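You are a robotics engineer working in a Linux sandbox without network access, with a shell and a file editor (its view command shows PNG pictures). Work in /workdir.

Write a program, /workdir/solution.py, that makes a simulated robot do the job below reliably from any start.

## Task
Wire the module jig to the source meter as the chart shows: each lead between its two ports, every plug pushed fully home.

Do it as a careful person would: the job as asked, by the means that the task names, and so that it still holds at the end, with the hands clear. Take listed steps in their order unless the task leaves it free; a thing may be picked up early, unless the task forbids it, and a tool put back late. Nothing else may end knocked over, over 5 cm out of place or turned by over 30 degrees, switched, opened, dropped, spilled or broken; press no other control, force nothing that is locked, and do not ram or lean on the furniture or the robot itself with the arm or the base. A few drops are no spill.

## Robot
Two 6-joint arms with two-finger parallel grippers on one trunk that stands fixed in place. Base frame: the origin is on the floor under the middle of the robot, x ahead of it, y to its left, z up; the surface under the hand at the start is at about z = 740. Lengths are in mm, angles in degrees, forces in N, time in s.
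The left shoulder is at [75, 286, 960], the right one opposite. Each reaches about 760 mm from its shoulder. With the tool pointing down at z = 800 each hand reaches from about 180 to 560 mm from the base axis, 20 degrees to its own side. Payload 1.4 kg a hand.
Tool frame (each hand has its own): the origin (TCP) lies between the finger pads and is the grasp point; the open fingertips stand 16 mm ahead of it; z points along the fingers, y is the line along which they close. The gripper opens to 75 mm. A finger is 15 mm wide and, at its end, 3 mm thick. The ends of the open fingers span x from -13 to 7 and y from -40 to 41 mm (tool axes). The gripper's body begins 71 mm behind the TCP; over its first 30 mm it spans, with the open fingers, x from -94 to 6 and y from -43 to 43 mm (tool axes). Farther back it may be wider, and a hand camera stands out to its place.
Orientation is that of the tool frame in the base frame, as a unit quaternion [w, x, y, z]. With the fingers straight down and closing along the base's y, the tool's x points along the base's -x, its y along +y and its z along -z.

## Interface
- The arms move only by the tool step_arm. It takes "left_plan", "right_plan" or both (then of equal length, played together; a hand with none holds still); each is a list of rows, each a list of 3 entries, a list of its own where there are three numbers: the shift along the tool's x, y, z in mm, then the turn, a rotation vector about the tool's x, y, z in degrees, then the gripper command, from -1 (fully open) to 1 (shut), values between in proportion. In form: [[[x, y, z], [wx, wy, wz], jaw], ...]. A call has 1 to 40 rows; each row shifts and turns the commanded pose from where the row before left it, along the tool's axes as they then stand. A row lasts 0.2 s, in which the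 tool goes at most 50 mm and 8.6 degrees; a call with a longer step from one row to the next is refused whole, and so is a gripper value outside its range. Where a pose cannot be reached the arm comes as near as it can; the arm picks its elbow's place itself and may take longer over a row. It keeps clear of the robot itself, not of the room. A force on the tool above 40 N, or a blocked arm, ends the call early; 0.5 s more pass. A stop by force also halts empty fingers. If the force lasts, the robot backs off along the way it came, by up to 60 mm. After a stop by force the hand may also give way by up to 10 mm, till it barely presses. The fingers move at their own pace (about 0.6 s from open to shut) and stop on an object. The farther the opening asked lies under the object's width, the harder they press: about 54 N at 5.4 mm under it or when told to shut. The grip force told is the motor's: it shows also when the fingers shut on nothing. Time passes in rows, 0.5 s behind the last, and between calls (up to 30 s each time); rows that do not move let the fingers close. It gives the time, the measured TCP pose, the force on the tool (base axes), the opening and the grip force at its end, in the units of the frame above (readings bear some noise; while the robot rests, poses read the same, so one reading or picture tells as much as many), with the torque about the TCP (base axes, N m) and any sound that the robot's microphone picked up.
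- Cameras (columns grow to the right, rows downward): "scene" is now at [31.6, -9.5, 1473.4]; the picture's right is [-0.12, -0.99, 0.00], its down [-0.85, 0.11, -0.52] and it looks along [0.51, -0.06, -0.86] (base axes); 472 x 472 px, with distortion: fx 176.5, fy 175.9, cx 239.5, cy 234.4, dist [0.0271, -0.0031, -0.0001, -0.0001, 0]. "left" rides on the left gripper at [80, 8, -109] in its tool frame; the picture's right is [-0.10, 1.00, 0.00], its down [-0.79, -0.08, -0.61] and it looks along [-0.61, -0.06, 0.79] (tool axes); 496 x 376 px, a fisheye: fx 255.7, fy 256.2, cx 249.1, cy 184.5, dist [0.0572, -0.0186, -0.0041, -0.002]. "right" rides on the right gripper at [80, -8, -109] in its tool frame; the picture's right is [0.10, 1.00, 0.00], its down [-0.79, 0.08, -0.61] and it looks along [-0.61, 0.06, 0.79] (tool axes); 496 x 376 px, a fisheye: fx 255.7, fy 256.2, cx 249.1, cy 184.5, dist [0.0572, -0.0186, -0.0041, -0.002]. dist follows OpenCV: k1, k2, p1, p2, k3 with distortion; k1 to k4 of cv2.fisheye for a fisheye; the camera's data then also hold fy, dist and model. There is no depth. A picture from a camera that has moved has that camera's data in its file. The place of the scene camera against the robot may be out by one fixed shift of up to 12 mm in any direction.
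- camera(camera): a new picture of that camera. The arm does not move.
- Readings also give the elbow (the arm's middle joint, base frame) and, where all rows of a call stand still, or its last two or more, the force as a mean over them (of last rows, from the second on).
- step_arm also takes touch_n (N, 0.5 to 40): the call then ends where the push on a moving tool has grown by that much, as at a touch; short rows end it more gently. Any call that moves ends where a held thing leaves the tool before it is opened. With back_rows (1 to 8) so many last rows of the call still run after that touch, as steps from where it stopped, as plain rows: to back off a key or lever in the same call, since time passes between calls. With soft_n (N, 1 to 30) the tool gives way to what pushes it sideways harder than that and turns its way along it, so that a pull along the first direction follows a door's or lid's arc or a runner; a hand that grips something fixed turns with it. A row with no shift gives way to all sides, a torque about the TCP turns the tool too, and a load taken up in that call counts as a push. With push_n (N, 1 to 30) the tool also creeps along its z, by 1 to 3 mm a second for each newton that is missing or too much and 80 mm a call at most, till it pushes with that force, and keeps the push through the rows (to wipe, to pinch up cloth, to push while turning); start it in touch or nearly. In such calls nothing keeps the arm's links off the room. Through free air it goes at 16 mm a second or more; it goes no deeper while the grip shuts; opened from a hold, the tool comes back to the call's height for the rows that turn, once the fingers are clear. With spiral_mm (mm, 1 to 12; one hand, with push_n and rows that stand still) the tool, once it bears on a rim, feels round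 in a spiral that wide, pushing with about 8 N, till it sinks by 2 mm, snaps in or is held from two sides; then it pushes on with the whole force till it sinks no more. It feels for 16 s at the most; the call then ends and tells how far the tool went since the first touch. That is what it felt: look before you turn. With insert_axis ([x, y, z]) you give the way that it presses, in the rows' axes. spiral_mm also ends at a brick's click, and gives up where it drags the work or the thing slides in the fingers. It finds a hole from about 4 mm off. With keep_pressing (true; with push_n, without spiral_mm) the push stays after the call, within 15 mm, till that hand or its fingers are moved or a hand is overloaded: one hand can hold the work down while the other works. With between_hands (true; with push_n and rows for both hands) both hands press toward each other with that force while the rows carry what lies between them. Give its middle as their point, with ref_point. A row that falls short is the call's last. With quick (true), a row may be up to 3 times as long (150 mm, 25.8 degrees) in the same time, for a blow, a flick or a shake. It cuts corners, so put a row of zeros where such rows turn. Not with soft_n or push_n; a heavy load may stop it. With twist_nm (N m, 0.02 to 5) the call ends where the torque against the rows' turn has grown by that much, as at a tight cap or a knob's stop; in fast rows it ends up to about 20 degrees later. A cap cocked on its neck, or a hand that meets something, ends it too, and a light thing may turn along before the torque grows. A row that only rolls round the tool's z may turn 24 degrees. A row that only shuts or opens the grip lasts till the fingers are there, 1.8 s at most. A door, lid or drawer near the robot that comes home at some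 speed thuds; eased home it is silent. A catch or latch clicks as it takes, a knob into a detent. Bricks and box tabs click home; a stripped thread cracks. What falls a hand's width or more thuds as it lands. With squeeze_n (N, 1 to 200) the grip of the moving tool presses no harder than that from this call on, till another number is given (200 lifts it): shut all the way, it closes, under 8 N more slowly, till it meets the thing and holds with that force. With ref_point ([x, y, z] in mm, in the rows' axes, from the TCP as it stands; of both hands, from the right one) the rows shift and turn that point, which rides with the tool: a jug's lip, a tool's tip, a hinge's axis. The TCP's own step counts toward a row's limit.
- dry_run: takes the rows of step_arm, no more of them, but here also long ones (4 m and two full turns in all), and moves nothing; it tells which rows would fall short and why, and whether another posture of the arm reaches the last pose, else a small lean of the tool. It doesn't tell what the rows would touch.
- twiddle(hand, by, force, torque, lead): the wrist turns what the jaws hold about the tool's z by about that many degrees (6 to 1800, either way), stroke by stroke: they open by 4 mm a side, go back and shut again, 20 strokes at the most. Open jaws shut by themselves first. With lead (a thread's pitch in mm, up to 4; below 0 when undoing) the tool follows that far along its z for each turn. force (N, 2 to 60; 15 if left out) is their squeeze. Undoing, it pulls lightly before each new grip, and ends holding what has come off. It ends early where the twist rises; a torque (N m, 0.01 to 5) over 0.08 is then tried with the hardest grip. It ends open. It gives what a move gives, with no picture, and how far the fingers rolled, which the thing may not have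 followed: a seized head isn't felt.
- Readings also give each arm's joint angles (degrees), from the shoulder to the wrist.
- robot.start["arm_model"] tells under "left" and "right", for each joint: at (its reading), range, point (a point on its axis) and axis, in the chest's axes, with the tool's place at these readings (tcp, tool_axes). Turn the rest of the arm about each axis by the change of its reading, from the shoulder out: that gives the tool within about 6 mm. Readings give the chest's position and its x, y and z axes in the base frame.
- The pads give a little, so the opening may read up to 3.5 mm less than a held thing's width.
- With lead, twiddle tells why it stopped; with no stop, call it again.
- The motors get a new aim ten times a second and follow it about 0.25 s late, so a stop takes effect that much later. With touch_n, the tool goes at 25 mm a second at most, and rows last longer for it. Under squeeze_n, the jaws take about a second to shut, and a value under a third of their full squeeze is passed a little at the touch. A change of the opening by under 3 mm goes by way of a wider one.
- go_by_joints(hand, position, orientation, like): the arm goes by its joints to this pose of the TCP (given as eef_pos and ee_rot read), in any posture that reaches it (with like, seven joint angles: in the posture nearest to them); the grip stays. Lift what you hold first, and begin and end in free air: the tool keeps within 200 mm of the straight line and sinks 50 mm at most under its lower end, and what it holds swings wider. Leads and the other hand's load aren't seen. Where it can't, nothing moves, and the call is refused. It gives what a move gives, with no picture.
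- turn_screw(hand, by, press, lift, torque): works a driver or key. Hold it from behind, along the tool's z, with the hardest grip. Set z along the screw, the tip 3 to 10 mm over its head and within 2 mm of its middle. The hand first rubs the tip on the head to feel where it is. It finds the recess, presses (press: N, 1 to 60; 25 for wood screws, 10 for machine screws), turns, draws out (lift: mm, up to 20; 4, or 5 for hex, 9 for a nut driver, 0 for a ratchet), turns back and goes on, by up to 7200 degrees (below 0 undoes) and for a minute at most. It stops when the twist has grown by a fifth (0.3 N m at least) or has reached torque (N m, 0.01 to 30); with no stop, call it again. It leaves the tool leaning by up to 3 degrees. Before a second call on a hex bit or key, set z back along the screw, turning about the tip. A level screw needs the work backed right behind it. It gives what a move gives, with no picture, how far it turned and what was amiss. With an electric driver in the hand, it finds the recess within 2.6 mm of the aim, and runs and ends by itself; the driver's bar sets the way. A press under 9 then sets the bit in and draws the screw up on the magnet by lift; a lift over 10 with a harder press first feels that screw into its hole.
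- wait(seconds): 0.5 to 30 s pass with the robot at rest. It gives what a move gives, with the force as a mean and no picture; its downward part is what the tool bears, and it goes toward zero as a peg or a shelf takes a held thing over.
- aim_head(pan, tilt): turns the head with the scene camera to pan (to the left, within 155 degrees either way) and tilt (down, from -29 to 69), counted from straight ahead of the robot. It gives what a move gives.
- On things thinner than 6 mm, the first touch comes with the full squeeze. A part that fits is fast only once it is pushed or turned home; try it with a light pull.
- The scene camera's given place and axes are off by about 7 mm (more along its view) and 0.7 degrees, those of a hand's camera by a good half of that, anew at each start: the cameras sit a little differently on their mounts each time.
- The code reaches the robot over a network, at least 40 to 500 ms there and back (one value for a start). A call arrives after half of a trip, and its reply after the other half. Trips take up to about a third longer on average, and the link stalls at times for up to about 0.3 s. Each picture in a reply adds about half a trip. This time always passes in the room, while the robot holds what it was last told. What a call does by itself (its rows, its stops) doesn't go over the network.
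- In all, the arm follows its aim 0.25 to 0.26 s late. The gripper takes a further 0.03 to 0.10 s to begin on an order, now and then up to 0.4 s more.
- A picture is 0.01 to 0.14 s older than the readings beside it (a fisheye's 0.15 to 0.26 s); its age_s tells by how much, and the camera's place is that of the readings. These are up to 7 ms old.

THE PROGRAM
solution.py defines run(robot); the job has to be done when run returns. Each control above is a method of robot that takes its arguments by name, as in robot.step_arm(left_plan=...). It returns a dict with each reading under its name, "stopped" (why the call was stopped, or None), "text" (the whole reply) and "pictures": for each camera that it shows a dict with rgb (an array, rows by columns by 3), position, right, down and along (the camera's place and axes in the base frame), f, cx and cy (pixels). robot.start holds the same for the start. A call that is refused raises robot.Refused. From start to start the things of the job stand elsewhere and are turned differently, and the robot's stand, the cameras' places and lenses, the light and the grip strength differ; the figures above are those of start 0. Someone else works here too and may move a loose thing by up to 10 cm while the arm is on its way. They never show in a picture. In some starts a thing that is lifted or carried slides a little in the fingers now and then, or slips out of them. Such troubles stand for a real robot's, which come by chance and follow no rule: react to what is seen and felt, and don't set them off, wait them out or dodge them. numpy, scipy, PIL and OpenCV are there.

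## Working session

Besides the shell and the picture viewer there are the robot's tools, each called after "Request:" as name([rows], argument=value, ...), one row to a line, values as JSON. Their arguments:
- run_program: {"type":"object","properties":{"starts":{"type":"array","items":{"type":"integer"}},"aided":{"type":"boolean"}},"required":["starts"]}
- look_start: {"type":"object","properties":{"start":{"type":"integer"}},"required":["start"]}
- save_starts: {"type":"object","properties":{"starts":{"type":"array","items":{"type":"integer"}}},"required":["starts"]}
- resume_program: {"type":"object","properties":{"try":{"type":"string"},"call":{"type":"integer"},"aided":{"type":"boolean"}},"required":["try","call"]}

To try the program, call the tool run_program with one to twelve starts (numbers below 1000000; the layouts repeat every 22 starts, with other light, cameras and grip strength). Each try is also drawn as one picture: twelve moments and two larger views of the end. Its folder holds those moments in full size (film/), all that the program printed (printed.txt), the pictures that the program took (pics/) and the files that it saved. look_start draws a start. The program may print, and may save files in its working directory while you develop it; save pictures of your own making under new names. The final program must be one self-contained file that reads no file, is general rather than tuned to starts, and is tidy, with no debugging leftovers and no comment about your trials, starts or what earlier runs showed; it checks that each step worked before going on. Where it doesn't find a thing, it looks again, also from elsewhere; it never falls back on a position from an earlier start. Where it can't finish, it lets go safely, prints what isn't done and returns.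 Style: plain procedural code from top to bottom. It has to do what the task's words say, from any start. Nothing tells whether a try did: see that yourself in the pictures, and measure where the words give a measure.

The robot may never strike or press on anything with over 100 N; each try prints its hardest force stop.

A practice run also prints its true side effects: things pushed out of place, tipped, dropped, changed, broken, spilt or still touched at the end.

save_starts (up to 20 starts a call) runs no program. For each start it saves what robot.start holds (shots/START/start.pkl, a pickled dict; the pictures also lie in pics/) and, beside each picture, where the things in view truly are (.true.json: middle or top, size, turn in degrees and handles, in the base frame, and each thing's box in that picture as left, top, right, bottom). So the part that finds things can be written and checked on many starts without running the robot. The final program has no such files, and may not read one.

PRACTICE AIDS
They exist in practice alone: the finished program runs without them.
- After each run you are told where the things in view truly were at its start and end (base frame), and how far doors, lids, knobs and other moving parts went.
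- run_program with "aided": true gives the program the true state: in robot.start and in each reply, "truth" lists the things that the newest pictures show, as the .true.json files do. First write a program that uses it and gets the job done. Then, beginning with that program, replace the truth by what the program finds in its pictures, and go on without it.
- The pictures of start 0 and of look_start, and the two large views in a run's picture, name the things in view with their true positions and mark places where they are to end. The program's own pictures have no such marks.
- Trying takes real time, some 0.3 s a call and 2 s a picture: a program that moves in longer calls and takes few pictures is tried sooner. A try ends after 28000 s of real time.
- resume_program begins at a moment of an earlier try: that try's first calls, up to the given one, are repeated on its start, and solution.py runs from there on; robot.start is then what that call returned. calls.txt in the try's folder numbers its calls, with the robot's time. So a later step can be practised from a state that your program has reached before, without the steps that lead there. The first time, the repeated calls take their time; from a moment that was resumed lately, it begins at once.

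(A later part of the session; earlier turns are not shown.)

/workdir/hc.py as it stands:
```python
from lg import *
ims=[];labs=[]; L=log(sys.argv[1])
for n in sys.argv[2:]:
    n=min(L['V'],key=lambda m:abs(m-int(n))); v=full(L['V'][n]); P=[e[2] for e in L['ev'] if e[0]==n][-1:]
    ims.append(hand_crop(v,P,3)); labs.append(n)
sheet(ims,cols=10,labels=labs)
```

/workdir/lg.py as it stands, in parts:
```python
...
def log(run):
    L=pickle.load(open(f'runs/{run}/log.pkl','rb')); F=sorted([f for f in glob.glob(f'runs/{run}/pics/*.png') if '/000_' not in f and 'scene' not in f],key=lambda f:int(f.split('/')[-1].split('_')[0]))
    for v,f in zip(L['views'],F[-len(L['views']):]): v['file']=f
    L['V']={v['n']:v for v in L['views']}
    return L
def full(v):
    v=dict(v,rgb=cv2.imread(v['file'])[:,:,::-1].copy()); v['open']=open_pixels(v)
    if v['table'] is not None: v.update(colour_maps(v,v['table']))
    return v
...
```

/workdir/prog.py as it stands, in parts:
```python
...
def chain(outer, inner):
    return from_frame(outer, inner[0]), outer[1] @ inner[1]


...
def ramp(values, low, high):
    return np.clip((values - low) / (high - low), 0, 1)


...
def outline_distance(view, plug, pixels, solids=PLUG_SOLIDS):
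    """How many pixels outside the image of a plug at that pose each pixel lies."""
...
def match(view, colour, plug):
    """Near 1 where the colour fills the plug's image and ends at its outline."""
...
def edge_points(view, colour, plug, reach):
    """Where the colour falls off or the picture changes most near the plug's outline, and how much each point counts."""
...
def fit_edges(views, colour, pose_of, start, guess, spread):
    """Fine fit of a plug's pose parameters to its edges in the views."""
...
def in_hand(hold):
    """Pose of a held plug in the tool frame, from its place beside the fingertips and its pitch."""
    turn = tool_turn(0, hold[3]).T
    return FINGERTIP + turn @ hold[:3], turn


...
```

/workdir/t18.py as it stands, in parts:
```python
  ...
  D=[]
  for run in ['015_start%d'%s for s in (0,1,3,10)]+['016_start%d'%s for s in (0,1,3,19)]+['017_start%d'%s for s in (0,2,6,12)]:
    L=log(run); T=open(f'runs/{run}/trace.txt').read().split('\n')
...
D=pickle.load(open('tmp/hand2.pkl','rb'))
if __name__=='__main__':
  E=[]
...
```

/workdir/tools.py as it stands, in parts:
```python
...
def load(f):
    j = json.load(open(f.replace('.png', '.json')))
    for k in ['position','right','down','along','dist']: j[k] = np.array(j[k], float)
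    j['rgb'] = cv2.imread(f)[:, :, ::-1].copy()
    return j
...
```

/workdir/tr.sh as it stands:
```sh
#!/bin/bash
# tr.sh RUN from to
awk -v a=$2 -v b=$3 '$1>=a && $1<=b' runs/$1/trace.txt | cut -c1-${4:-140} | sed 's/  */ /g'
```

```bash
cd /workdir && ./tr.sh 018_start8 267 279 | grep -v survey | cut -c1-120; python hc.py 018_start8 273 275 279 281 285; for r in 11:231:245 16:305:318 17:290:299 17:352:362; do IFS=: read s a b <<< "$r"; ./tr.sh 018_start$s $((a-8)) $b | grep " pin \|^[0-9]* hold\|push" | head -7 | cut -c1-120; echo; done
```

```text
267 hover_over L {black L [327.7 118.5 747.0 92.2] {-30 32 0 7 rear 2 33.50 30.00} False True -17.35} t=499
269 hover_over -> ([327.0 117.7 746.8 452.4] {-30 32 0 7 rear 2 33.50 30.00} #269)
269 pick_up L black [327.0 117.7 746.8 452.4] {-30 32 0 7 rear 2 33.50 30.00} #269 t=506
271 fit 1 [327.6 117.6 746.8 452.4] 0.86 err [-2.6 -4.5 -0.2] tilt 90 tipz 760.25
271 fit 2 [327.0 117.1 747.2 452.4] 0.86 err [-3.1 -3.9 0.2] tilt 90 tipz 760.25
271 fit 1 [327.2 117.0 747.2 452.3] 0.85 err [-3.2 -4.1 0.2] tilt 90 tipz 760.25
273 fit 1 [326.6 116.7 747.2 452.2] 0.95 err [-3.5 -4.5 0.2] tilt 90 tipz 740.81
274 grip 15.20 15.20 1.20
275 fit 1 [323.3 116.8 747.2 424.0] 0.87 err [-0.1 -4.8 0.2] tilt 90 tipz 741.39
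277 grip 7 13.60 54.50
279 hold [7.9 0.0 2.1 31.7] 0.70 [313.0 107.0 774.0 63.4 90.0]
279 pick_up -> [7.9 0.0 2.1 31.7]
279 plug_in {L black [0.0 0.0 0.0] [7.9 0.0 2.1 31.7]} t=521
224 hold [9.7 -0.4 2.6 31.3] 0.70 [446.0 -339.0 770.0 -88.2 90.0]
226 hold [9.6 -0.4 2.6 31.2] 0.59 [423.0 -198.0 795.0 105.3 91.0]
226 pin [-27.3 -0.5 -2.3] hold [9.6 -0.4 2.6 31.2] drift [-1.5 0.0] [423.0 -198.0 795.0 105.3 91.0]
228 pin [-9.2 -3.4 -1.4] hold [9.4 -0.4 2.6 31.1] drift [1.5 -0.5] [441.0 -200.0 796.0 93.5 91.0]
230 pin [-3.4 -1.5 -3.7] hold [9.3 -0.4 2.5 31.0] drift [1.5 0.0] [447.0 -198.0 794.0 88.6 92.0]
232 pin [-2.8 -1.4 -2.1] hold [8.9 -0.4 2.5 30.8] drift [1.0 1.5] [447.0 -198.0 796.0 88.6 92.0]
234 pin [-2.3 -1.3 -0.4] hold [8.8 -0.3 2.4 30.7] drift [1.5 1.5] [448.0 -198.0 798.0 86.6 92.0]

305 hold [2.3 -0.6 -1.9 32.3] 0.82 [320.0 84.0 775.0 66.8 89.0]
307 hold [2.2 -0.7 -2.0 32.3] 0.78 [473.0 66.0 797.0 0.0 89.0]
307 pin [-24.6 3.0 -1.0] hold [2.2 -0.7 -2.0 32.3] drift [-0.5 0.5] [473.0 66.0 797.0 0.0 89.0]
309 pin [-4.4 1.9 1.9] hold [2.1 -0.7 -2.0 32.2] drift [-1.0 0.5] [493.0 65.0 799.0 1.8 89.0]
311 pin [3.2 1.2 1.3] hold [1.9 -0.7 -2.0 32.1] drift [-0.5 0.5] [500.0 64.0 799.0 0.0 89.0]
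312 push 3 [11.0 -1.0 5.1] [-7.6 3.1 0.7]
313 push 8 [12.7 0.2 5.6] [-14.4 2.2 1.4]

289 hold [7.4 -0.1 3.0 32.4] 0.77 [321.0 -286.0 773.0 -90.0 90.0]
291 hold [9.5 0.2 3.6 26.1] 0.77 [429.0 -268.0 793.0 0.0 90.0]
291 pin [-24.4 -0.7 1.7] hold [9.5 0.2 3.6 26.1] drift [0.0 -0.5] [429.0 -268.0 793.0 0.0 90.0]
293 pin [-4.8 -0.6 -1.8] hold [9.4 0.2 3.6 26.2] drift [0.5 -0.5] [449.0 -268.0 793.0 0.0 84.0]
295 pin [3.2 1.2 -2.2] hold [9.4 0.3 3.6 26.2] drift [-0.5 0.0] [456.0 -267.0 793.0 0.0 84.0]
296 push 3 [4.8 1.4 -2.6] [-8.2 0.1 0.9]
297 push 8 [6.7 1.2 -2.2] [-13.3 1.4 1.0]

345 hold [10.2 -0.1 3.3 32.5] 0.82 [372.0 -321.0 773.0 -78.7 90.0]
347 hold [10.9 0.4 4.0 26.9] 0.77 [430.0 -267.0 793.0 0.0 90.0]
347 pin [-24.9 1.0 1.5] hold [10.9 0.4 4.0 26.9] drift [0.0 -0.5] [430.0 -267.0 793.0 0.0 90.0]
349 pin [-5.0 0.6 -2.6] hold [10.6 0.5 4.0 26.8] drift [0.0 0.0] [450.0 -268.0 793.0 0.0 85.0]
351 pin [2.2 -0.2 -1.9] hold [10.6 0.5 3.9 26.7] drift [-0.5 0.0] [457.0 -268.0 794.0 0.0 84.0]
353 pin [2.2 0.2 -1.3] hold [10.5 0.6 3.9 26.7] drift [-0.5 0.5] [457.0 -269.0 794.0 -1.8 84.0]
354 push 3 [3.2 0.4 -3.1] [-8.7 -0.5 2.5]
```

View /workdir/tmp/a.png

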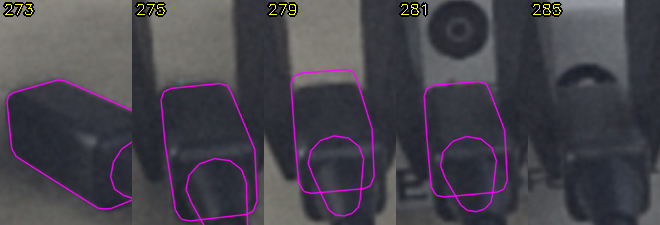

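```bash
cd /workdir && rm tmp/hand2.pkl; sed -i "s/for s in (0,2,6,12)\]/for s in (0,2,6,12)]+['018_start%d'%s for s in (4,5,7,8,9,11,13,16,17)]/" t18.py; cat > t24.py <<'E'
from t18 import *
from multiprocessing import Pool
def support(view,colour,plug):
    points,weights=edge_points(view,colour,plug,2)
    return (weights*ramp(abs(outline_distance(view,plug,points)),1.5,.5)).sum()/(len(points)+1)
def one(d):
    run,c,h0,seq=d
    if len(seq)<2: return None
    v=full(seq[0][0]); po=lambda x:chain(v['tool'],in_hand(x)); R=[]
    for dx in (-16,-12,-8,-4,0,4,8,12):
      for dp in (0,-9,9):
        g=h0+[dx,0,0,dp]; f=fit_edges([v],c,po,g,g,(5,.5,1,3))
        R.append(np.r_[dx,dp,f,support(v,c,po(f)),match(v,c,po(f))])
    return run,v['n'],c,h0,np.r_[seq[1][1][:3],seq[0][1][3]],np.array(R)
if __name__=='__main__':
    with Pool(2) as p: pickle.dump([r for r in p.map(one,D[55:]) if r],open('tmp/hand3.pkl','wb'))
E
time python t24.py; cat > t25.py <<'E'
import pickle,numpy as np
np.set_printoptions(precision=1,suppress=True,linewidth=200)
D=pickle.load(open('tmp/hand3.pkl','rb'))
E=np.array([h0-h for *_,h0,h,R in D]); print(len(D),'old',np.median(E,0),(abs(E[:,0]-1)>5).sum(),(abs(E[:,3]+.5)>4.5).sum())
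for wm in (0,.5,1,2):
  for wp in (0,.01,.02,.03):
    for wx in (0,.01):
      E=[]
      for run,n,c,h0,h,R in D:
        s=R[:,6]+wm*R[:,7]-wp*np.minimum(abs(R[:,5]-h0[3]),6)-wx*abs(R[:,2]-h0[0]); E.append(R[s.argmax(),2:6]-h)
      E=np.array(E); print((wm,wp,wx),(abs(E[:,0]-1)>5).sum(),(abs(E[:,3]+1)>4.5).sum(),end=' | ')
  print()
for run,n,c,h0,h,R in D:
    s=R[:,6]+1*R[:,7]-.02*np.minimum(abs(R[:,5]-h0[3]),6); e=R[s.argmax(),2:6]-h
    if abs(e[0]-1)>5 or abs(e[3]+1)>4.5 or abs(h0[0]-h[0]-1)>5 or abs(h0[3]-h[3])>4.5: print(run,n,c,(h0-h)[[0,3]],e[[0,3]],(R[s.argmax(),6:]*100).round())
E
python t25.py
```

```text
179 old [ 1.   0.6 -1.  -0.4] 8 7
(0, 0, 0) 4 3 | (0, 0, 0.01) 5 3 | (0, 0.01, 0) 5 2 | (0, 0.01, 0.01) 6 2 | (0, 0.02, 0) 7 2 | (0, 0.02, 0.01) 6 2 | (0, 0.03, 0) 7 2 | (0, 0.03, 0.01) 7 3 | 
(0.5, 0, 0) 5 2 | (0.5, 0, 0.01) 6 2 | (0.5, 0.01, 0) 5 2 | (0.5, 0.01, 0.01) 6 2 | (0.5, 0.02, 0) 5 2 | (0.5, 0.02, 0.01) 6 2 | (0.5, 0.03, 0) 7 2 | (0.5, 0.03, 0.01) 6 2 | 
(1, 0, 0) 5 2 | (1, 0, 0.01) 6 2 | (1, 0.01, 0) 5 2 | (1, 0.01, 0.01) 6 2 | (1, 0.02, 0) 5 2 | (1, 0.02, 0.01) 6 2 | (1, 0.03, 0) 6 3 | (1, 0.03, 0.01) 6 3 | 
(2, 0, 0) 5 3 | (2, 0, 0.01) 6 3 | (2, 0.01, 0) 5 2 | (2, 0.01, 0.01) 6 3 | (2, 0.02, 0) 5 3 | (2, 0.02, 0.01) 6 3 | (2, 0.03, 0) 5 3 | (2, 0.03, 0.01) 6 3 | 
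016_start1 90 blue [ 5.8 -1.7] [ 6.8 -2.3] [76. 90.]
016_start1 224 red [-2.1  5.9] [ 1.6 -2.4] [73. 71.]
016_start3 811 green [ 6.9 -0.9] [ 6.2 -1.3] [61. 80.]
016_start19 65 green [-2.  5.] [ 1.  -1.7] [71. 60.]
016_start19 248 yellow [-5.4 -0.9] [ 4.4 -3.3] [63. 50.]
016_start19 341 red [-1.2 12.5] [ 3.1 -4.1] [78. 70.]
016_start19 484 blue [-3.8 -7.7] [-2.9  0.5] [39. 83.]
016_start19 576 green [ 4.9 11.4] [ 5.7 -2. ] [58. 52.]
016_start19 705 green [ 4.6 -4.7] [ 8.7 -7.2] [42. 72.]
018_start8 279 black [12.5 -0.1] [ 1.4 -0.6] [83. 82.]
018_start9 157 blue [ 8.2 -1.8] [ 7.8 -2.4] [74. 91.]
018_start11 224 red [ 6.9 -1. ] [ 7.3 -1.8] [47. 70.]
018_start11 457 red [ 4.9 -5.3] [ 5.3 -4.8] [56. 78.]
018_start13 297 blue [ 6.1 -1.1] [5.3 0.5] [89. 91.]
018_start13 622 red [10.7  9.2] [ 4.6 18.1] [65. 74.]
018_start16 305 black [ 9.1 -0.8] [ 1.1 -1.2] [89. 88.]
real	0m57.244s
user	1m48.308s
sys	0m1.257s
```

```bash
cd /workdir && grep "left the tool\|thud" runs/01*/trace.txt | cut -c6-110; cat > t26.py <<'E'
from t18 import *
for run,c,h0,seq in D:
    if len(seq)==3:
        d=seq[2][1]-seq[0][1]
        if abs(d[3])>4 or abs(d[2])>4.5: print(run,seq[0][0]['n'],c,seq[1][1]-seq[0][1],d)
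# loose plugs moved while nothing was held
for f in sorted(glob.glob('runs/01[6-8]*/log.pkl')):
    L=pickle.load(open(f,'rb')); S={(t['name'],tuple(t['centre'])) for t in L['start']['truth'] if t['name'].endswith('plug')}
    for v in L['views']:
        if 11<v['opening']<15: break
        mv=[(t['name'],t['centre']) for t in v['truth'] or [] if t['name'].endswith('plug') and min(np.linalg.norm(np.subtract(t['centre'],c)) for n,c in S if n==t['name'])>8]
        if mv: print(f,v['n'],mv); break
E
python t26.py
```

```text
014_start14/trace.txt:146  !! stopped in row 3 (left hand): the held thing left the tool; the commanded p
015_start3/trace.txt:189  !! None ['heard: thud']
016_start1/trace.txt:87  !! stopped in row 5 (right hand): the held thing left the tool; the commanded po
018_start11/trace.txt:342  !! stopped in row 4 (right hand): the held thing left the tool; the commanded 
018_start13/trace.txt:193  !! stopped in row 4 (left hand): the held thing left the tool; the commanded p
018_start13/trace.txt:205  !! stopped in row 3 (left hand): the held thing left the tool; the commanded p
018_start13/trace.txt:332  !! stopped in row 4 (left hand): the held thing left the tool; the commanded p
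018_start13/trace.txt:466  !! stopped in row 4 (left hand): the held thing left the tool; the commanded p
018_start13/trace.txt:567  !! stopped in row 4 (left hand): the held thing left the tool; the commanded p
018_start13/trace.txt:575 !! None ['heard: thud']
018_start7/trace.txt:303  !! stopped in row 4 (right hand): the held thing left the tool; the commanded p
015_start0 389 red [-2.1  0.8  5.8 -0.4] [-1.9  0.3  5.  -0.1]
017_start6 160 black [-1.7  0.3  2.  -6. ] [-2.7  0.4  1.4 -6.1]
017_start6 234 blue [-3.3  0.9  1.3 10.6] [-4.1  0.3  1.2 10.3]
018_start5 146 red [-1.4 -0.7  1.5 -4.4] [-1.8 -1.5  0.8 -4.5]
018_start5 264 yellow [ 0.3 -2.3  0.6 -4.5] [ 0.2 -2.4  0.7 -4.4]
018_start7 63 red [-2.1 -2.  -0.1 -3.7] [-1.4 -3.2  0.3 -4.1]
```

```bash
cd /workdir && ls && wc -l src/* && cat src/a_base.py src/b_see.py
```

```text
__pycache__
an1.py
an2.py
build.py
dev.py
ds.py
e1.py
e2.py
e3.py
ed.py
ev.sh
geo.py
hc.py
kin.py
lay.py
lg.py
mv.py
pics
prog.py
runs
shots
show.sh
solution.py
src
src_v1
src_v2
start0
t1.py
t10.py
t11.py
t12.py
t13.py
t14.py
t15.py
t16.py
t17.py
t18.py
t19.py
t2.py
t20.py
t21.py
t22.py
t23.py
t24.py
t25.py
t26.py
t3.py
t3b.py
t4.py
t5.py
t6.py
t7.py
t8.py
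t9.py
tmp
tools.py
tr.sh
trace_tail.py
  201 src/a_base.py
  204 src/b_see.py
  240 src/c_move.py
   72 src/d_chart.py
  606 src/e_task.py
 1323 total
"""Wires the module jig to the source meter as the chart shows.

The left hand serves the meter and the right hand the jig. Lengths are in mm; poses are (position, rotation matrix)
in the base frame. A plug's own frame lies in the middle of its body, with x along the pin and z up. A box's frame
lies in its middle socket, with x into the face and y to the left.
"""
import collections
import functools
import itertools
import re

import cv2
import numpy as np
from scipy.optimize import least_squares
from scipy.spatial.transform import Rotation

HANDS = ('left', 'right')
SIDE = {'left': 1, 'right': -1}
COLOURS = ('red', 'yellow', 'blue', 'black', 'green')
HUES = {'red': (.85, .28), 'yellow': (.12, .8), 'blue': (-.45, -.78), 'green': (-.7, -.05)}
TABLE_Z = 740.
SOCKET_Z = TABLE_Z + 56
SOCKETS = np.array([[0, y, 0] for y in (80, 40, 0, -40, -80)], float)
UP = np.array([0, 0, 1.])

JOINTS = [0, 1, 3, 4, 5, 6]
STIFFNESS = np.array([80, 80, 80, 10, 10, 10.]) * 1000      # N mm per rad
DEAD_BAND = np.radians([.38, 1.3, 1, .82, .55, .6])          # how far friction lets each joint trail its command
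DROOP = np.radians([0, -.2, -.1, 0, 0, 0])
PLAY = np.radians([.18, 0, 0, 0, 0, 0])                     # how far a joint trails its reading

FINGERTIP = np.array([0., 0, 16])
# Cross-sections of a finger in the tool frame: z, rear x, front x, thickness.
FINGER = [(16, 5, -5, 3), (-10, 6, -24, 7), (-50, 7, -76, 24), (-71, 7, -94, 24)]


# ---------------------------------------------------------------- geometry

def rot(vector):
    return Rotation.from_rotvec(vector).as_matrix()


def rotvec(matrix):
    return Rotation.from_matrix(matrix).as_rotvec()


def euler(yaw, pitch=0., roll=0.):
    """Frame whose x points to the given heading and is raised by the given pitch (degrees)."""
    return Rotation.from_euler('ZYX', [yaw, -pitch, roll], degrees=True).as_matrix()


def tool_turn(yaw, pitch, roll=0.):
    """Tool orientation with the camera behind, the fingers leaning ahead by the pitch, rolled about the heading."""
    return euler(yaw, 0, roll) @ euler(0, pitch) @ np.diag([-1., 1, -1])


def heading(vector):
    return np.degrees(np.arctan2(vector[1], vector[0]))


def apart(first, second):
    return np.hypot(first[0] - second[0], first[1] - second[1])


def wrap(angle):
    return (angle + 180) % 360 - 180


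def from_frame(frame, points):
    return np.asarray(points, float) @ frame[1].T + frame[0]


def into_frame(frame, points):
    return (np.asarray(points, float) - frame[0]) @ frame[1]


def chain(outer, inner):
    return from_frame(outer, inner[0]), outer[1] @ inner[1]


def invert(frame):
    return -frame[0] @ frame[1], frame[1].T


def grid(*axes):
    return np.stack(np.meshgrid(*axes, indexing='ij'), -1).astype(float).squeeze()


def project(view, points):
    """Pixels at which a hand camera sees the points."""
    v = into_frame(view['camera'], points)
    k = view['dist']
    radius = np.hypot(v[..., 0], v[..., 1]) + 1e-9
    t = np.minimum(np.arctan2(radius, v[..., 2]), 1.4)
    scale = t * np.polyval([k[3], k[2], k[1], k[0], 1], t * t) / radius
    return np.stack([view['cx'] + view['f'] * scale * v[..., 0], view['cy'] + view['fy'] * scale * v[..., 1]], -1)


def rays(view, pixels):
    pixels = np.asarray(pixels, float)
    k = view['dist']
    x, y = (pixels[..., 0] - view['cx']) / view['f'], (pixels[..., 1] - view['cy']) / view['fy']
    t = radius = np.hypot(x, y) + 1e-9
    for _ in range(8):
        t = radius / np.polyval([k[3], k[2], k[1], k[0], 1], t * t)
    return np.stack([x / radius * np.sin(t), y / radius * np.sin(t), np.cos(t)], -1) @ view['camera'][1].T


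def at_height(view, pixels, z):
    ray, origin = rays(view, pixels), view['camera'][0]
    return origin + ray * ((z - origin[2]) / np.minimum(ray[..., 2], -1e-3))[..., None]


def sample(image, pixels):
    pixels = np.asarray(pixels, np.float32)
    table = pixels.reshape(len(pixels), -1, 2)
    values = cv2.remap(np.asarray(image, np.float32), table, None, cv2.INTER_LINEAR)
    return values.reshape(pixels.shape[:-1] + image.shape[2:])


def blur(image, sigma):
    return cv2.GaussianBlur(np.asarray(image, np.float32), (0, 0), sigma)


def grow(image, size):
    kernel = cv2.getStructuringElement(cv2.MORPH_ELLIPSE, (2 * size + 1, 2 * size + 1))
    return cv2.dilate(np.asarray(image, np.float32), kernel)


def peaks(score, spacing, least, count):
    """Rows and columns of the highest local maxima."""
    found = np.argwhere((score >= grow(score, spacing)) & (score > least))
    return found[np.argsort(-score[tuple(found.T)])[:count]]


def cover(view, solids):
    """Mask of the pixels that convex solids, each given by points, take up."""
    mask = np.zeros(view['rgb'].shape[:2], np.uint8)
    for points in solids:
        hull = cv2.convexHull(np.round(project(view, points) * 16).astype(np.int32))
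        cv2.fillConvexPoly(mask, hull, 1, shift=4)
    return mask > 0


# ---------------------------------------------------------------- kinematics

def arm_model(start, hand):
    model = start['arm_model'][hand]
    chest = np.array(start['chest position']), np.array(start['chest axes']).T
    axes = np.array(model['axis'])[JOINTS] @ chest[1].T
    return {'at': np.radians(model['at'])[JOINTS], 'range': np.radians(model['range'])[JOINTS].T,
            'points': from_frame(chest, np.array(model['point'])[JOINTS]),
            'axes': axes / np.linalg.norm(axes, axis=1)[:, None],
            'tool': (from_frame(chest, model['tcp']), rot(rotvec(chest[1] @ np.array(model['tool_axes']).T)))}


def forward(arm, joints):
    """Tool pose and Jacobian at the joint angles."""
    model = arm['model']
    frame, axes, points = (np.zeros(3), np.eye(3)), [], []
    for axis, point, turn in zip(model['axes'], model['points'], rot(model['axes'] * (joints - model['at'])[:, None])):
        axes.append(frame[1] @ axis)
        points.append(from_frame(frame, point))
        frame = chain(frame, (point - turn @ point, turn))
    tool = chain(frame, model['tool'])
    return tool, np.vstack([np.cross(axes, tool[0] - points).T, np.transpose(axes)])


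def inverse(arm, pose, joints):
    weights = np.array([1, 1, 1, 200, 200, 200.])
    for _ in range(40):
        tool, jacobian = forward(arm, joints)
        error = np.r_[pose[0] - tool[0], rotvec(pose[1] @ tool[1].T)] * weights
        if np.linalg.norm(error) < .01:
            break
        jacobian = jacobian * weights[:, None]
        change = np.linalg.solve(jacobian.T @ jacobian + 4 * np.eye(6), jacobian.T @ error)
        joints = joints + change * min(1, .4 / np.abs(change).max())
    return joints


def read_pose(reply, hand):
    w, x, y, z = reply[hand + '_ee_rot']
    return np.array(reply[hand + '_eef_pos'], float), Rotation.from_quat([x, y, z, w]).as_matrix()


def read_joints(arm, reply):
    """Joint readings, made finer by the pose reading."""
    joints = np.radians(reply[arm['hand'] + '_joint angles'])[JOINTS]
    pose = read_pose(reply, arm['hand'])
    tool, jacobian = forward(arm, joints)
    weights = np.array([1, 1, 1, 80, 80, 80.])
    jacobian = jacobian * weights[:, None]
    error = weights * np.r_[pose[0] - tool[0], rotvec(pose[1] @ tool[1].T)]
    return joints + np.linalg.solve(jacobian.T @ jacobian + 200 ** 2 * np.eye(6), jacobian.T @ error)


def finger_solids(opening):
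    return [np.array([[x, side * (opening / 2 + y), z] for z, rear, front, thick in pair
                      for x in (rear, front) for y in (0, thick)])
            for side in (1, -1) for pair in zip(FINGER, FINGER[1:])]
from a_base import *
# ---------------------------------------------------------------- seeing plugs

def block(low, high):
    return np.array(list(itertools.product(*zip(low, high))), float)


def ramp(values, low, high):
    return np.clip((values - low) / (high - low), 0, 1)


def plug_solids(front):
    """The body with its rounded edges, up to the given x, and the cone behind it."""
    cuts = [2.2 * (1 - np.array(n) / np.linalg.norm(n)) for n in itertools.product((0, 1), repeat=3) if any(n)]
    turns = np.arange(12) * np.pi / 6
    cone = [[x, radius * np.cos(t), radius * np.sin(t)] for x, radius in ((-16, 5.), (-31, 2.8)) for t in turns]
    return [np.vstack([block(cut - [16, 7, 7], [front, 7, 7] - cut) for cut in cuts]), np.array(cone)]


PLUG_SOLIDS = plug_solids(16)
PLUG_REAR = plug_solids(-11)        # seen from close behind, only this part keeps its colour: the top mirrors the room


def open_pixels(view):
    """Mask of what neither the gripper nor the rim of the lens hides."""
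    solids = finger_solids(view['opening']) + [block((-94, y, -100), (14, y + 23, -56)) for y in (-46, -23, 0, 23)]
    hidden = grow(cover(view, [from_frame(view['tool'], s) for s in solids]), 1) > 0
    pixels = grid(*map(np.arange, hidden.shape))
    return ~hidden & (np.linalg.norm(pixels - [view['cy'], view['cx']], axis=-1) < 1.06 * view['f'])


def colour_maps(view, table):
    """How strongly each pixel has each lead's colour, or the bare table's (0 to 1)."""
    logs = np.log(blur(view['rgb'], .6) + 4) - np.log(table + 4)
    light = logs[..., :2].mean(-1)
    chroma = np.stack([logs[..., 0] - logs[..., 1], light - logs[..., 2]], -1)
    maps = {'black': ramp(-chroma[..., 1], 0, .3) * ramp(-light, .08, .28) * ramp(abs(chroma[..., 0] + .03), .18, .1)}
    for colour, hue in HUES.items():
        along, across = chroma @ hue / np.dot(hue, hue), abs(chroma @ [-hue[1], hue[0]]) / np.dot(hue, hue)
        maps[colour] = ramp(along - np.maximum(across - .25, 0), .2 if colour == 'blue' else 0, .85)
    return dict(maps, logs=logs, bare=ramp(np.linalg.norm(chroma, axis=-1), .18, .1))


def outline_distance(view, plug, pixels, solids=PLUG_SOLIDS):
    """How many pixels outside the image of a plug at that pose each pixel lies."""
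    distance = np.inf
    for solid in solids:
        points = project(view, from_frame(plug, solid))
        hull = points[cv2.convexHull(points.astype(np.float32), returnPoints=False)[:, 0]]
        edges = np.roll(hull, -1, 0) - hull
        normals = np.c_[edges[:, 1], -edges[:, 0]] / (np.linalg.norm(edges, axis=1)[:, None] + 1e-9)
        distance = np.minimum(distance, (pixels @ normals.T - (normals * hull).sum(1)).max(1))
    return distance


def matt_part(view, plug):
    x, y, z = into_frame(plug, view['camera'][0])
    return PLUG_REAR if np.hypot(y / 2, z) < -.75 * x else PLUG_SOLIDS


def window(view, points, margin):
    """The open pixels around the image of the points, as columns and rows."""
    seen = project(view, points)
    low = np.maximum(seen.min(0) - margin, 0).astype(int)
    high = np.maximum(seen.max(0) + margin + 1, 0).astype(int)
    return np.argwhere(view['open'][low[1]:high[1], low[0]:high[0]])[:, ::-1] + low


def around_plug(view, plug, margin):
    return window(view, from_frame(plug, np.vstack(PLUG_SOLIDS)), margin)


def coloured(view, colour, pixels):
    """Whether the pixels have the colour (0 to 1). Black must also stand out from the shadows among them."""
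    values = view[colour][pixels[:, 1], pixels[:, 0]]
    least = max(.22, .58 * np.percentile(values, 90)) if colour == 'black' and len(values) else .26
    return ramp(values, least, least + .2)


def match(view, colour, plug):
    """Near 1 where the colour fills the plug's image and ends at its outline."""
    pixels = around_plug(view, plug, 6)
    distance, seen = outline_distance(view, plug, pixels), coloured(view, colour, pixels)
    inside = outline_distance(view, plug, pixels, matt_part(view, plug)) < 0
    outside = abs(distance - 3.25) < 1.75
    filled = seen[distance < 0].sum()
    return filled / (filled + (1 - seen[inside]).sum() + 8) - .6 * seen[outside].sum() / (outside.sum() + 1)


def bare_around(view, plug):
    """How much of what surrounds a plug is bare table."""
    pixels = around_plug(view, plug, 10)
    columns, rows = pixels[abs(outline_distance(view, plug, pixels) - 6) < 4].T
    return view['bare'][rows, columns].sum() / (len(rows) + 1)


def solve(misfit, start, **options):
    return start + least_squares(lambda change: misfit(start + change), np.zeros(len(start)), x_scale=1., **options).x


def fit_area(view, colour, pose_of, guess, spread):
    """Coarse fit of a plug's pose parameters to the coloured area."""
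    found = guess = np.array(guess, float)
    parts = matt_part(view, pose_of(guess)), PLUG_SOLIDS

    def misfit(values):
        least, most = (ramp(outline_distance(view, pose_of(values), pixels, solids), 1, -1) for solids in parts)
        return np.r_[np.clip(seen, least, most) - seen, (values - guess) / spread]

    for _ in range(2):
        pixels = around_plug(view, pose_of(found), 8)
        seen = coloured(view, colour, pixels)
        found = solve(misfit, found, method='lm', ftol=1e-3, max_nfev=50)
    return found


def edge_points(view, colour, plug, reach):
    """Where the colour falls off or the picture changes most near the plug's outline, and how much each point counts."""
    pixels = around_plug(view, plug, 1).astype(float)
    pixels = pixels[abs(outline_distance(view, plug, pixels)) < .5]
    if not len(pixels):
        return pixels, np.zeros(0)
    normals = np.stack([outline_distance(view, plug, pixels + d) - outline_distance(view, plug, pixels - d)
                        for d in np.eye(2)], -1)
    normals /= np.linalg.norm(normals, axis=1)[:, None] + 1e-9
    steps = np.arange(-reach - 1, reach + 1.1, .25)
    probes = pixels[:, None] + steps[:, None] * normals[:, None]
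    values, logs, visible = sample(view[colour], probes), sample(view['logs'], probes), sample(view['open'], probes) > .9
    change = np.linalg.norm(logs[:, :-8] - logs[:, 8:], axis=-1)
    drops = (.7 * (values[:, :-8] - values[:, 8:]) + .4 * change) * visible[:, :-8] * visible[:, 8:]
    best, each = drops.argmax(1), np.arange(len(pixels))
    whole = (best > 0) & (drops[each, best - 1] > 0) & (np.pad(drops, ((0, 0), (0, 1)))[each, best + 1] > 0)
    return probes[each, best + 4], whole * ramp(drops[each, best], .08, .3)


def fit_edges(views, colour, pose_of, start, guess, spread):
    """Fine fit of a plug's pose parameters to its edges in the views."""
    found = np.array(start, float)
    for reach in (5, 3, 2):
        edges = [edge_points(view, colour, pose_of(found), reach) for view in views]

        def misfit(values):
            gaps = np.concatenate([weights * outline_distance(view, pose_of(values), points)
                                   for view, (points, weights) in zip(views, edges)])
            return np.r_[.6 * gaps / (1 + gaps ** 2) ** .35, (values - guess) / spread]

        found = solve(misfit, found, method='lm', ftol=1e-3, max_nfev=60)
    return found


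def lying(place):
    """Pose of a plug from its x, y, z and heading."""
    return np.array(place[:3], float), euler(place[3])


def refit(view, colour, guess, spread, pose_of=lying):
    return fit_edges([view], colour, pose_of, fit_area(view, colour, pose_of, guess, spread), guess, spread)


def find_plugs(view, colour, xs, ys, z=TABLE_Z + 7):
    """Plugs of one colour that lie within a stretch of the table, as (match, place), the best first."""
    ground = grid(np.arange(*xs, 2.), np.arange(*ys, 2.), [z])
    thick = blur(sample(ramp(view[colour], .22, .5) * view['open'], project(view, ground)), 2.5)
    found = []
    for cell in peaks(thick, 9, .5, 5):
        spot = ground[tuple(cell)]
        yaw = max(range(0, 360, 20), key=lambda a: match(view, colour, lying((*spot, a))))
        places = [fit_area(view, colour, lying, (*spot, a), (30, 30, .2, 90)) for a in (yaw, yaw + 180)]
        places = [fit_edges([view], colour, lying, p, p, (10, 10, .2, 30)) for p in places]
        found.append(max(((match(view, colour, lying(p)), p) for p in places), key=lambda f: f[0]))
    return sorted(found, key=lambda f: -f[0])


# ---------------------------------------------------------------- seeing sockets

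def ring_scores(view, hand, box, ys, zs):
    """A fine grid of points on a box's face, and how much each looks like the middle of a socket."""
    points = from_frame(box, grid([0], np.arange(*ys, .5), np.arange(*zs, .5)))
    face = sample(view['rgb'].min(2), project(view, points))
    radius = np.linalg.norm(grid(np.arange(-23, 24), np.arange(-23, 24)), axis=-1) / 2
    ring = radius > 8 if hand == 'left' else (radius < 8) & (radius > 2.8)
    return points[23:-23, 23:-23], cv2.matchTemplate(face, blur(ring, 2), cv2.TM_CCOEFF_NORMED)


def find_socket_row(view, hand):
    """Pixels of the five sockets of the hand's box, from left to right, or None."""
    best, row = .55, None
    for x in (480, 530, 580):
        plane = np.array([x, SIDE[hand] * 170, SOCKET_Z]), np.eye(3)
        points, score = ring_scores(view, hand, plane, (-220, 220), (-70, 70))
        cells = peaks(score * (sample(view['open'], project(view, points)) > .9), 12, .5, 20)
        if len(cells) < 5:
            continue
        pixels, scores = project(view, points[tuple(cells.T)]), score[tuple(cells.T)]
        places = at_height(view, pixels, SOCKET_Z)
        for first, last in itertools.permutations(places, 2):
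            span = first - last
            if not 125 < span[1] < 200 or abs(span[0]) > 70:
                continue
            gaps = np.linalg.norm(project(view, np.linspace(first, last, 5))[:, None] - pixels, axis=-1)
            merit = scores[gaps.argmin(1)].mean()
            if gaps.min(1).max() < 2.5 and merit > best:
                best, row = merit, pixels[gaps.argmin(1)]
    return row
```

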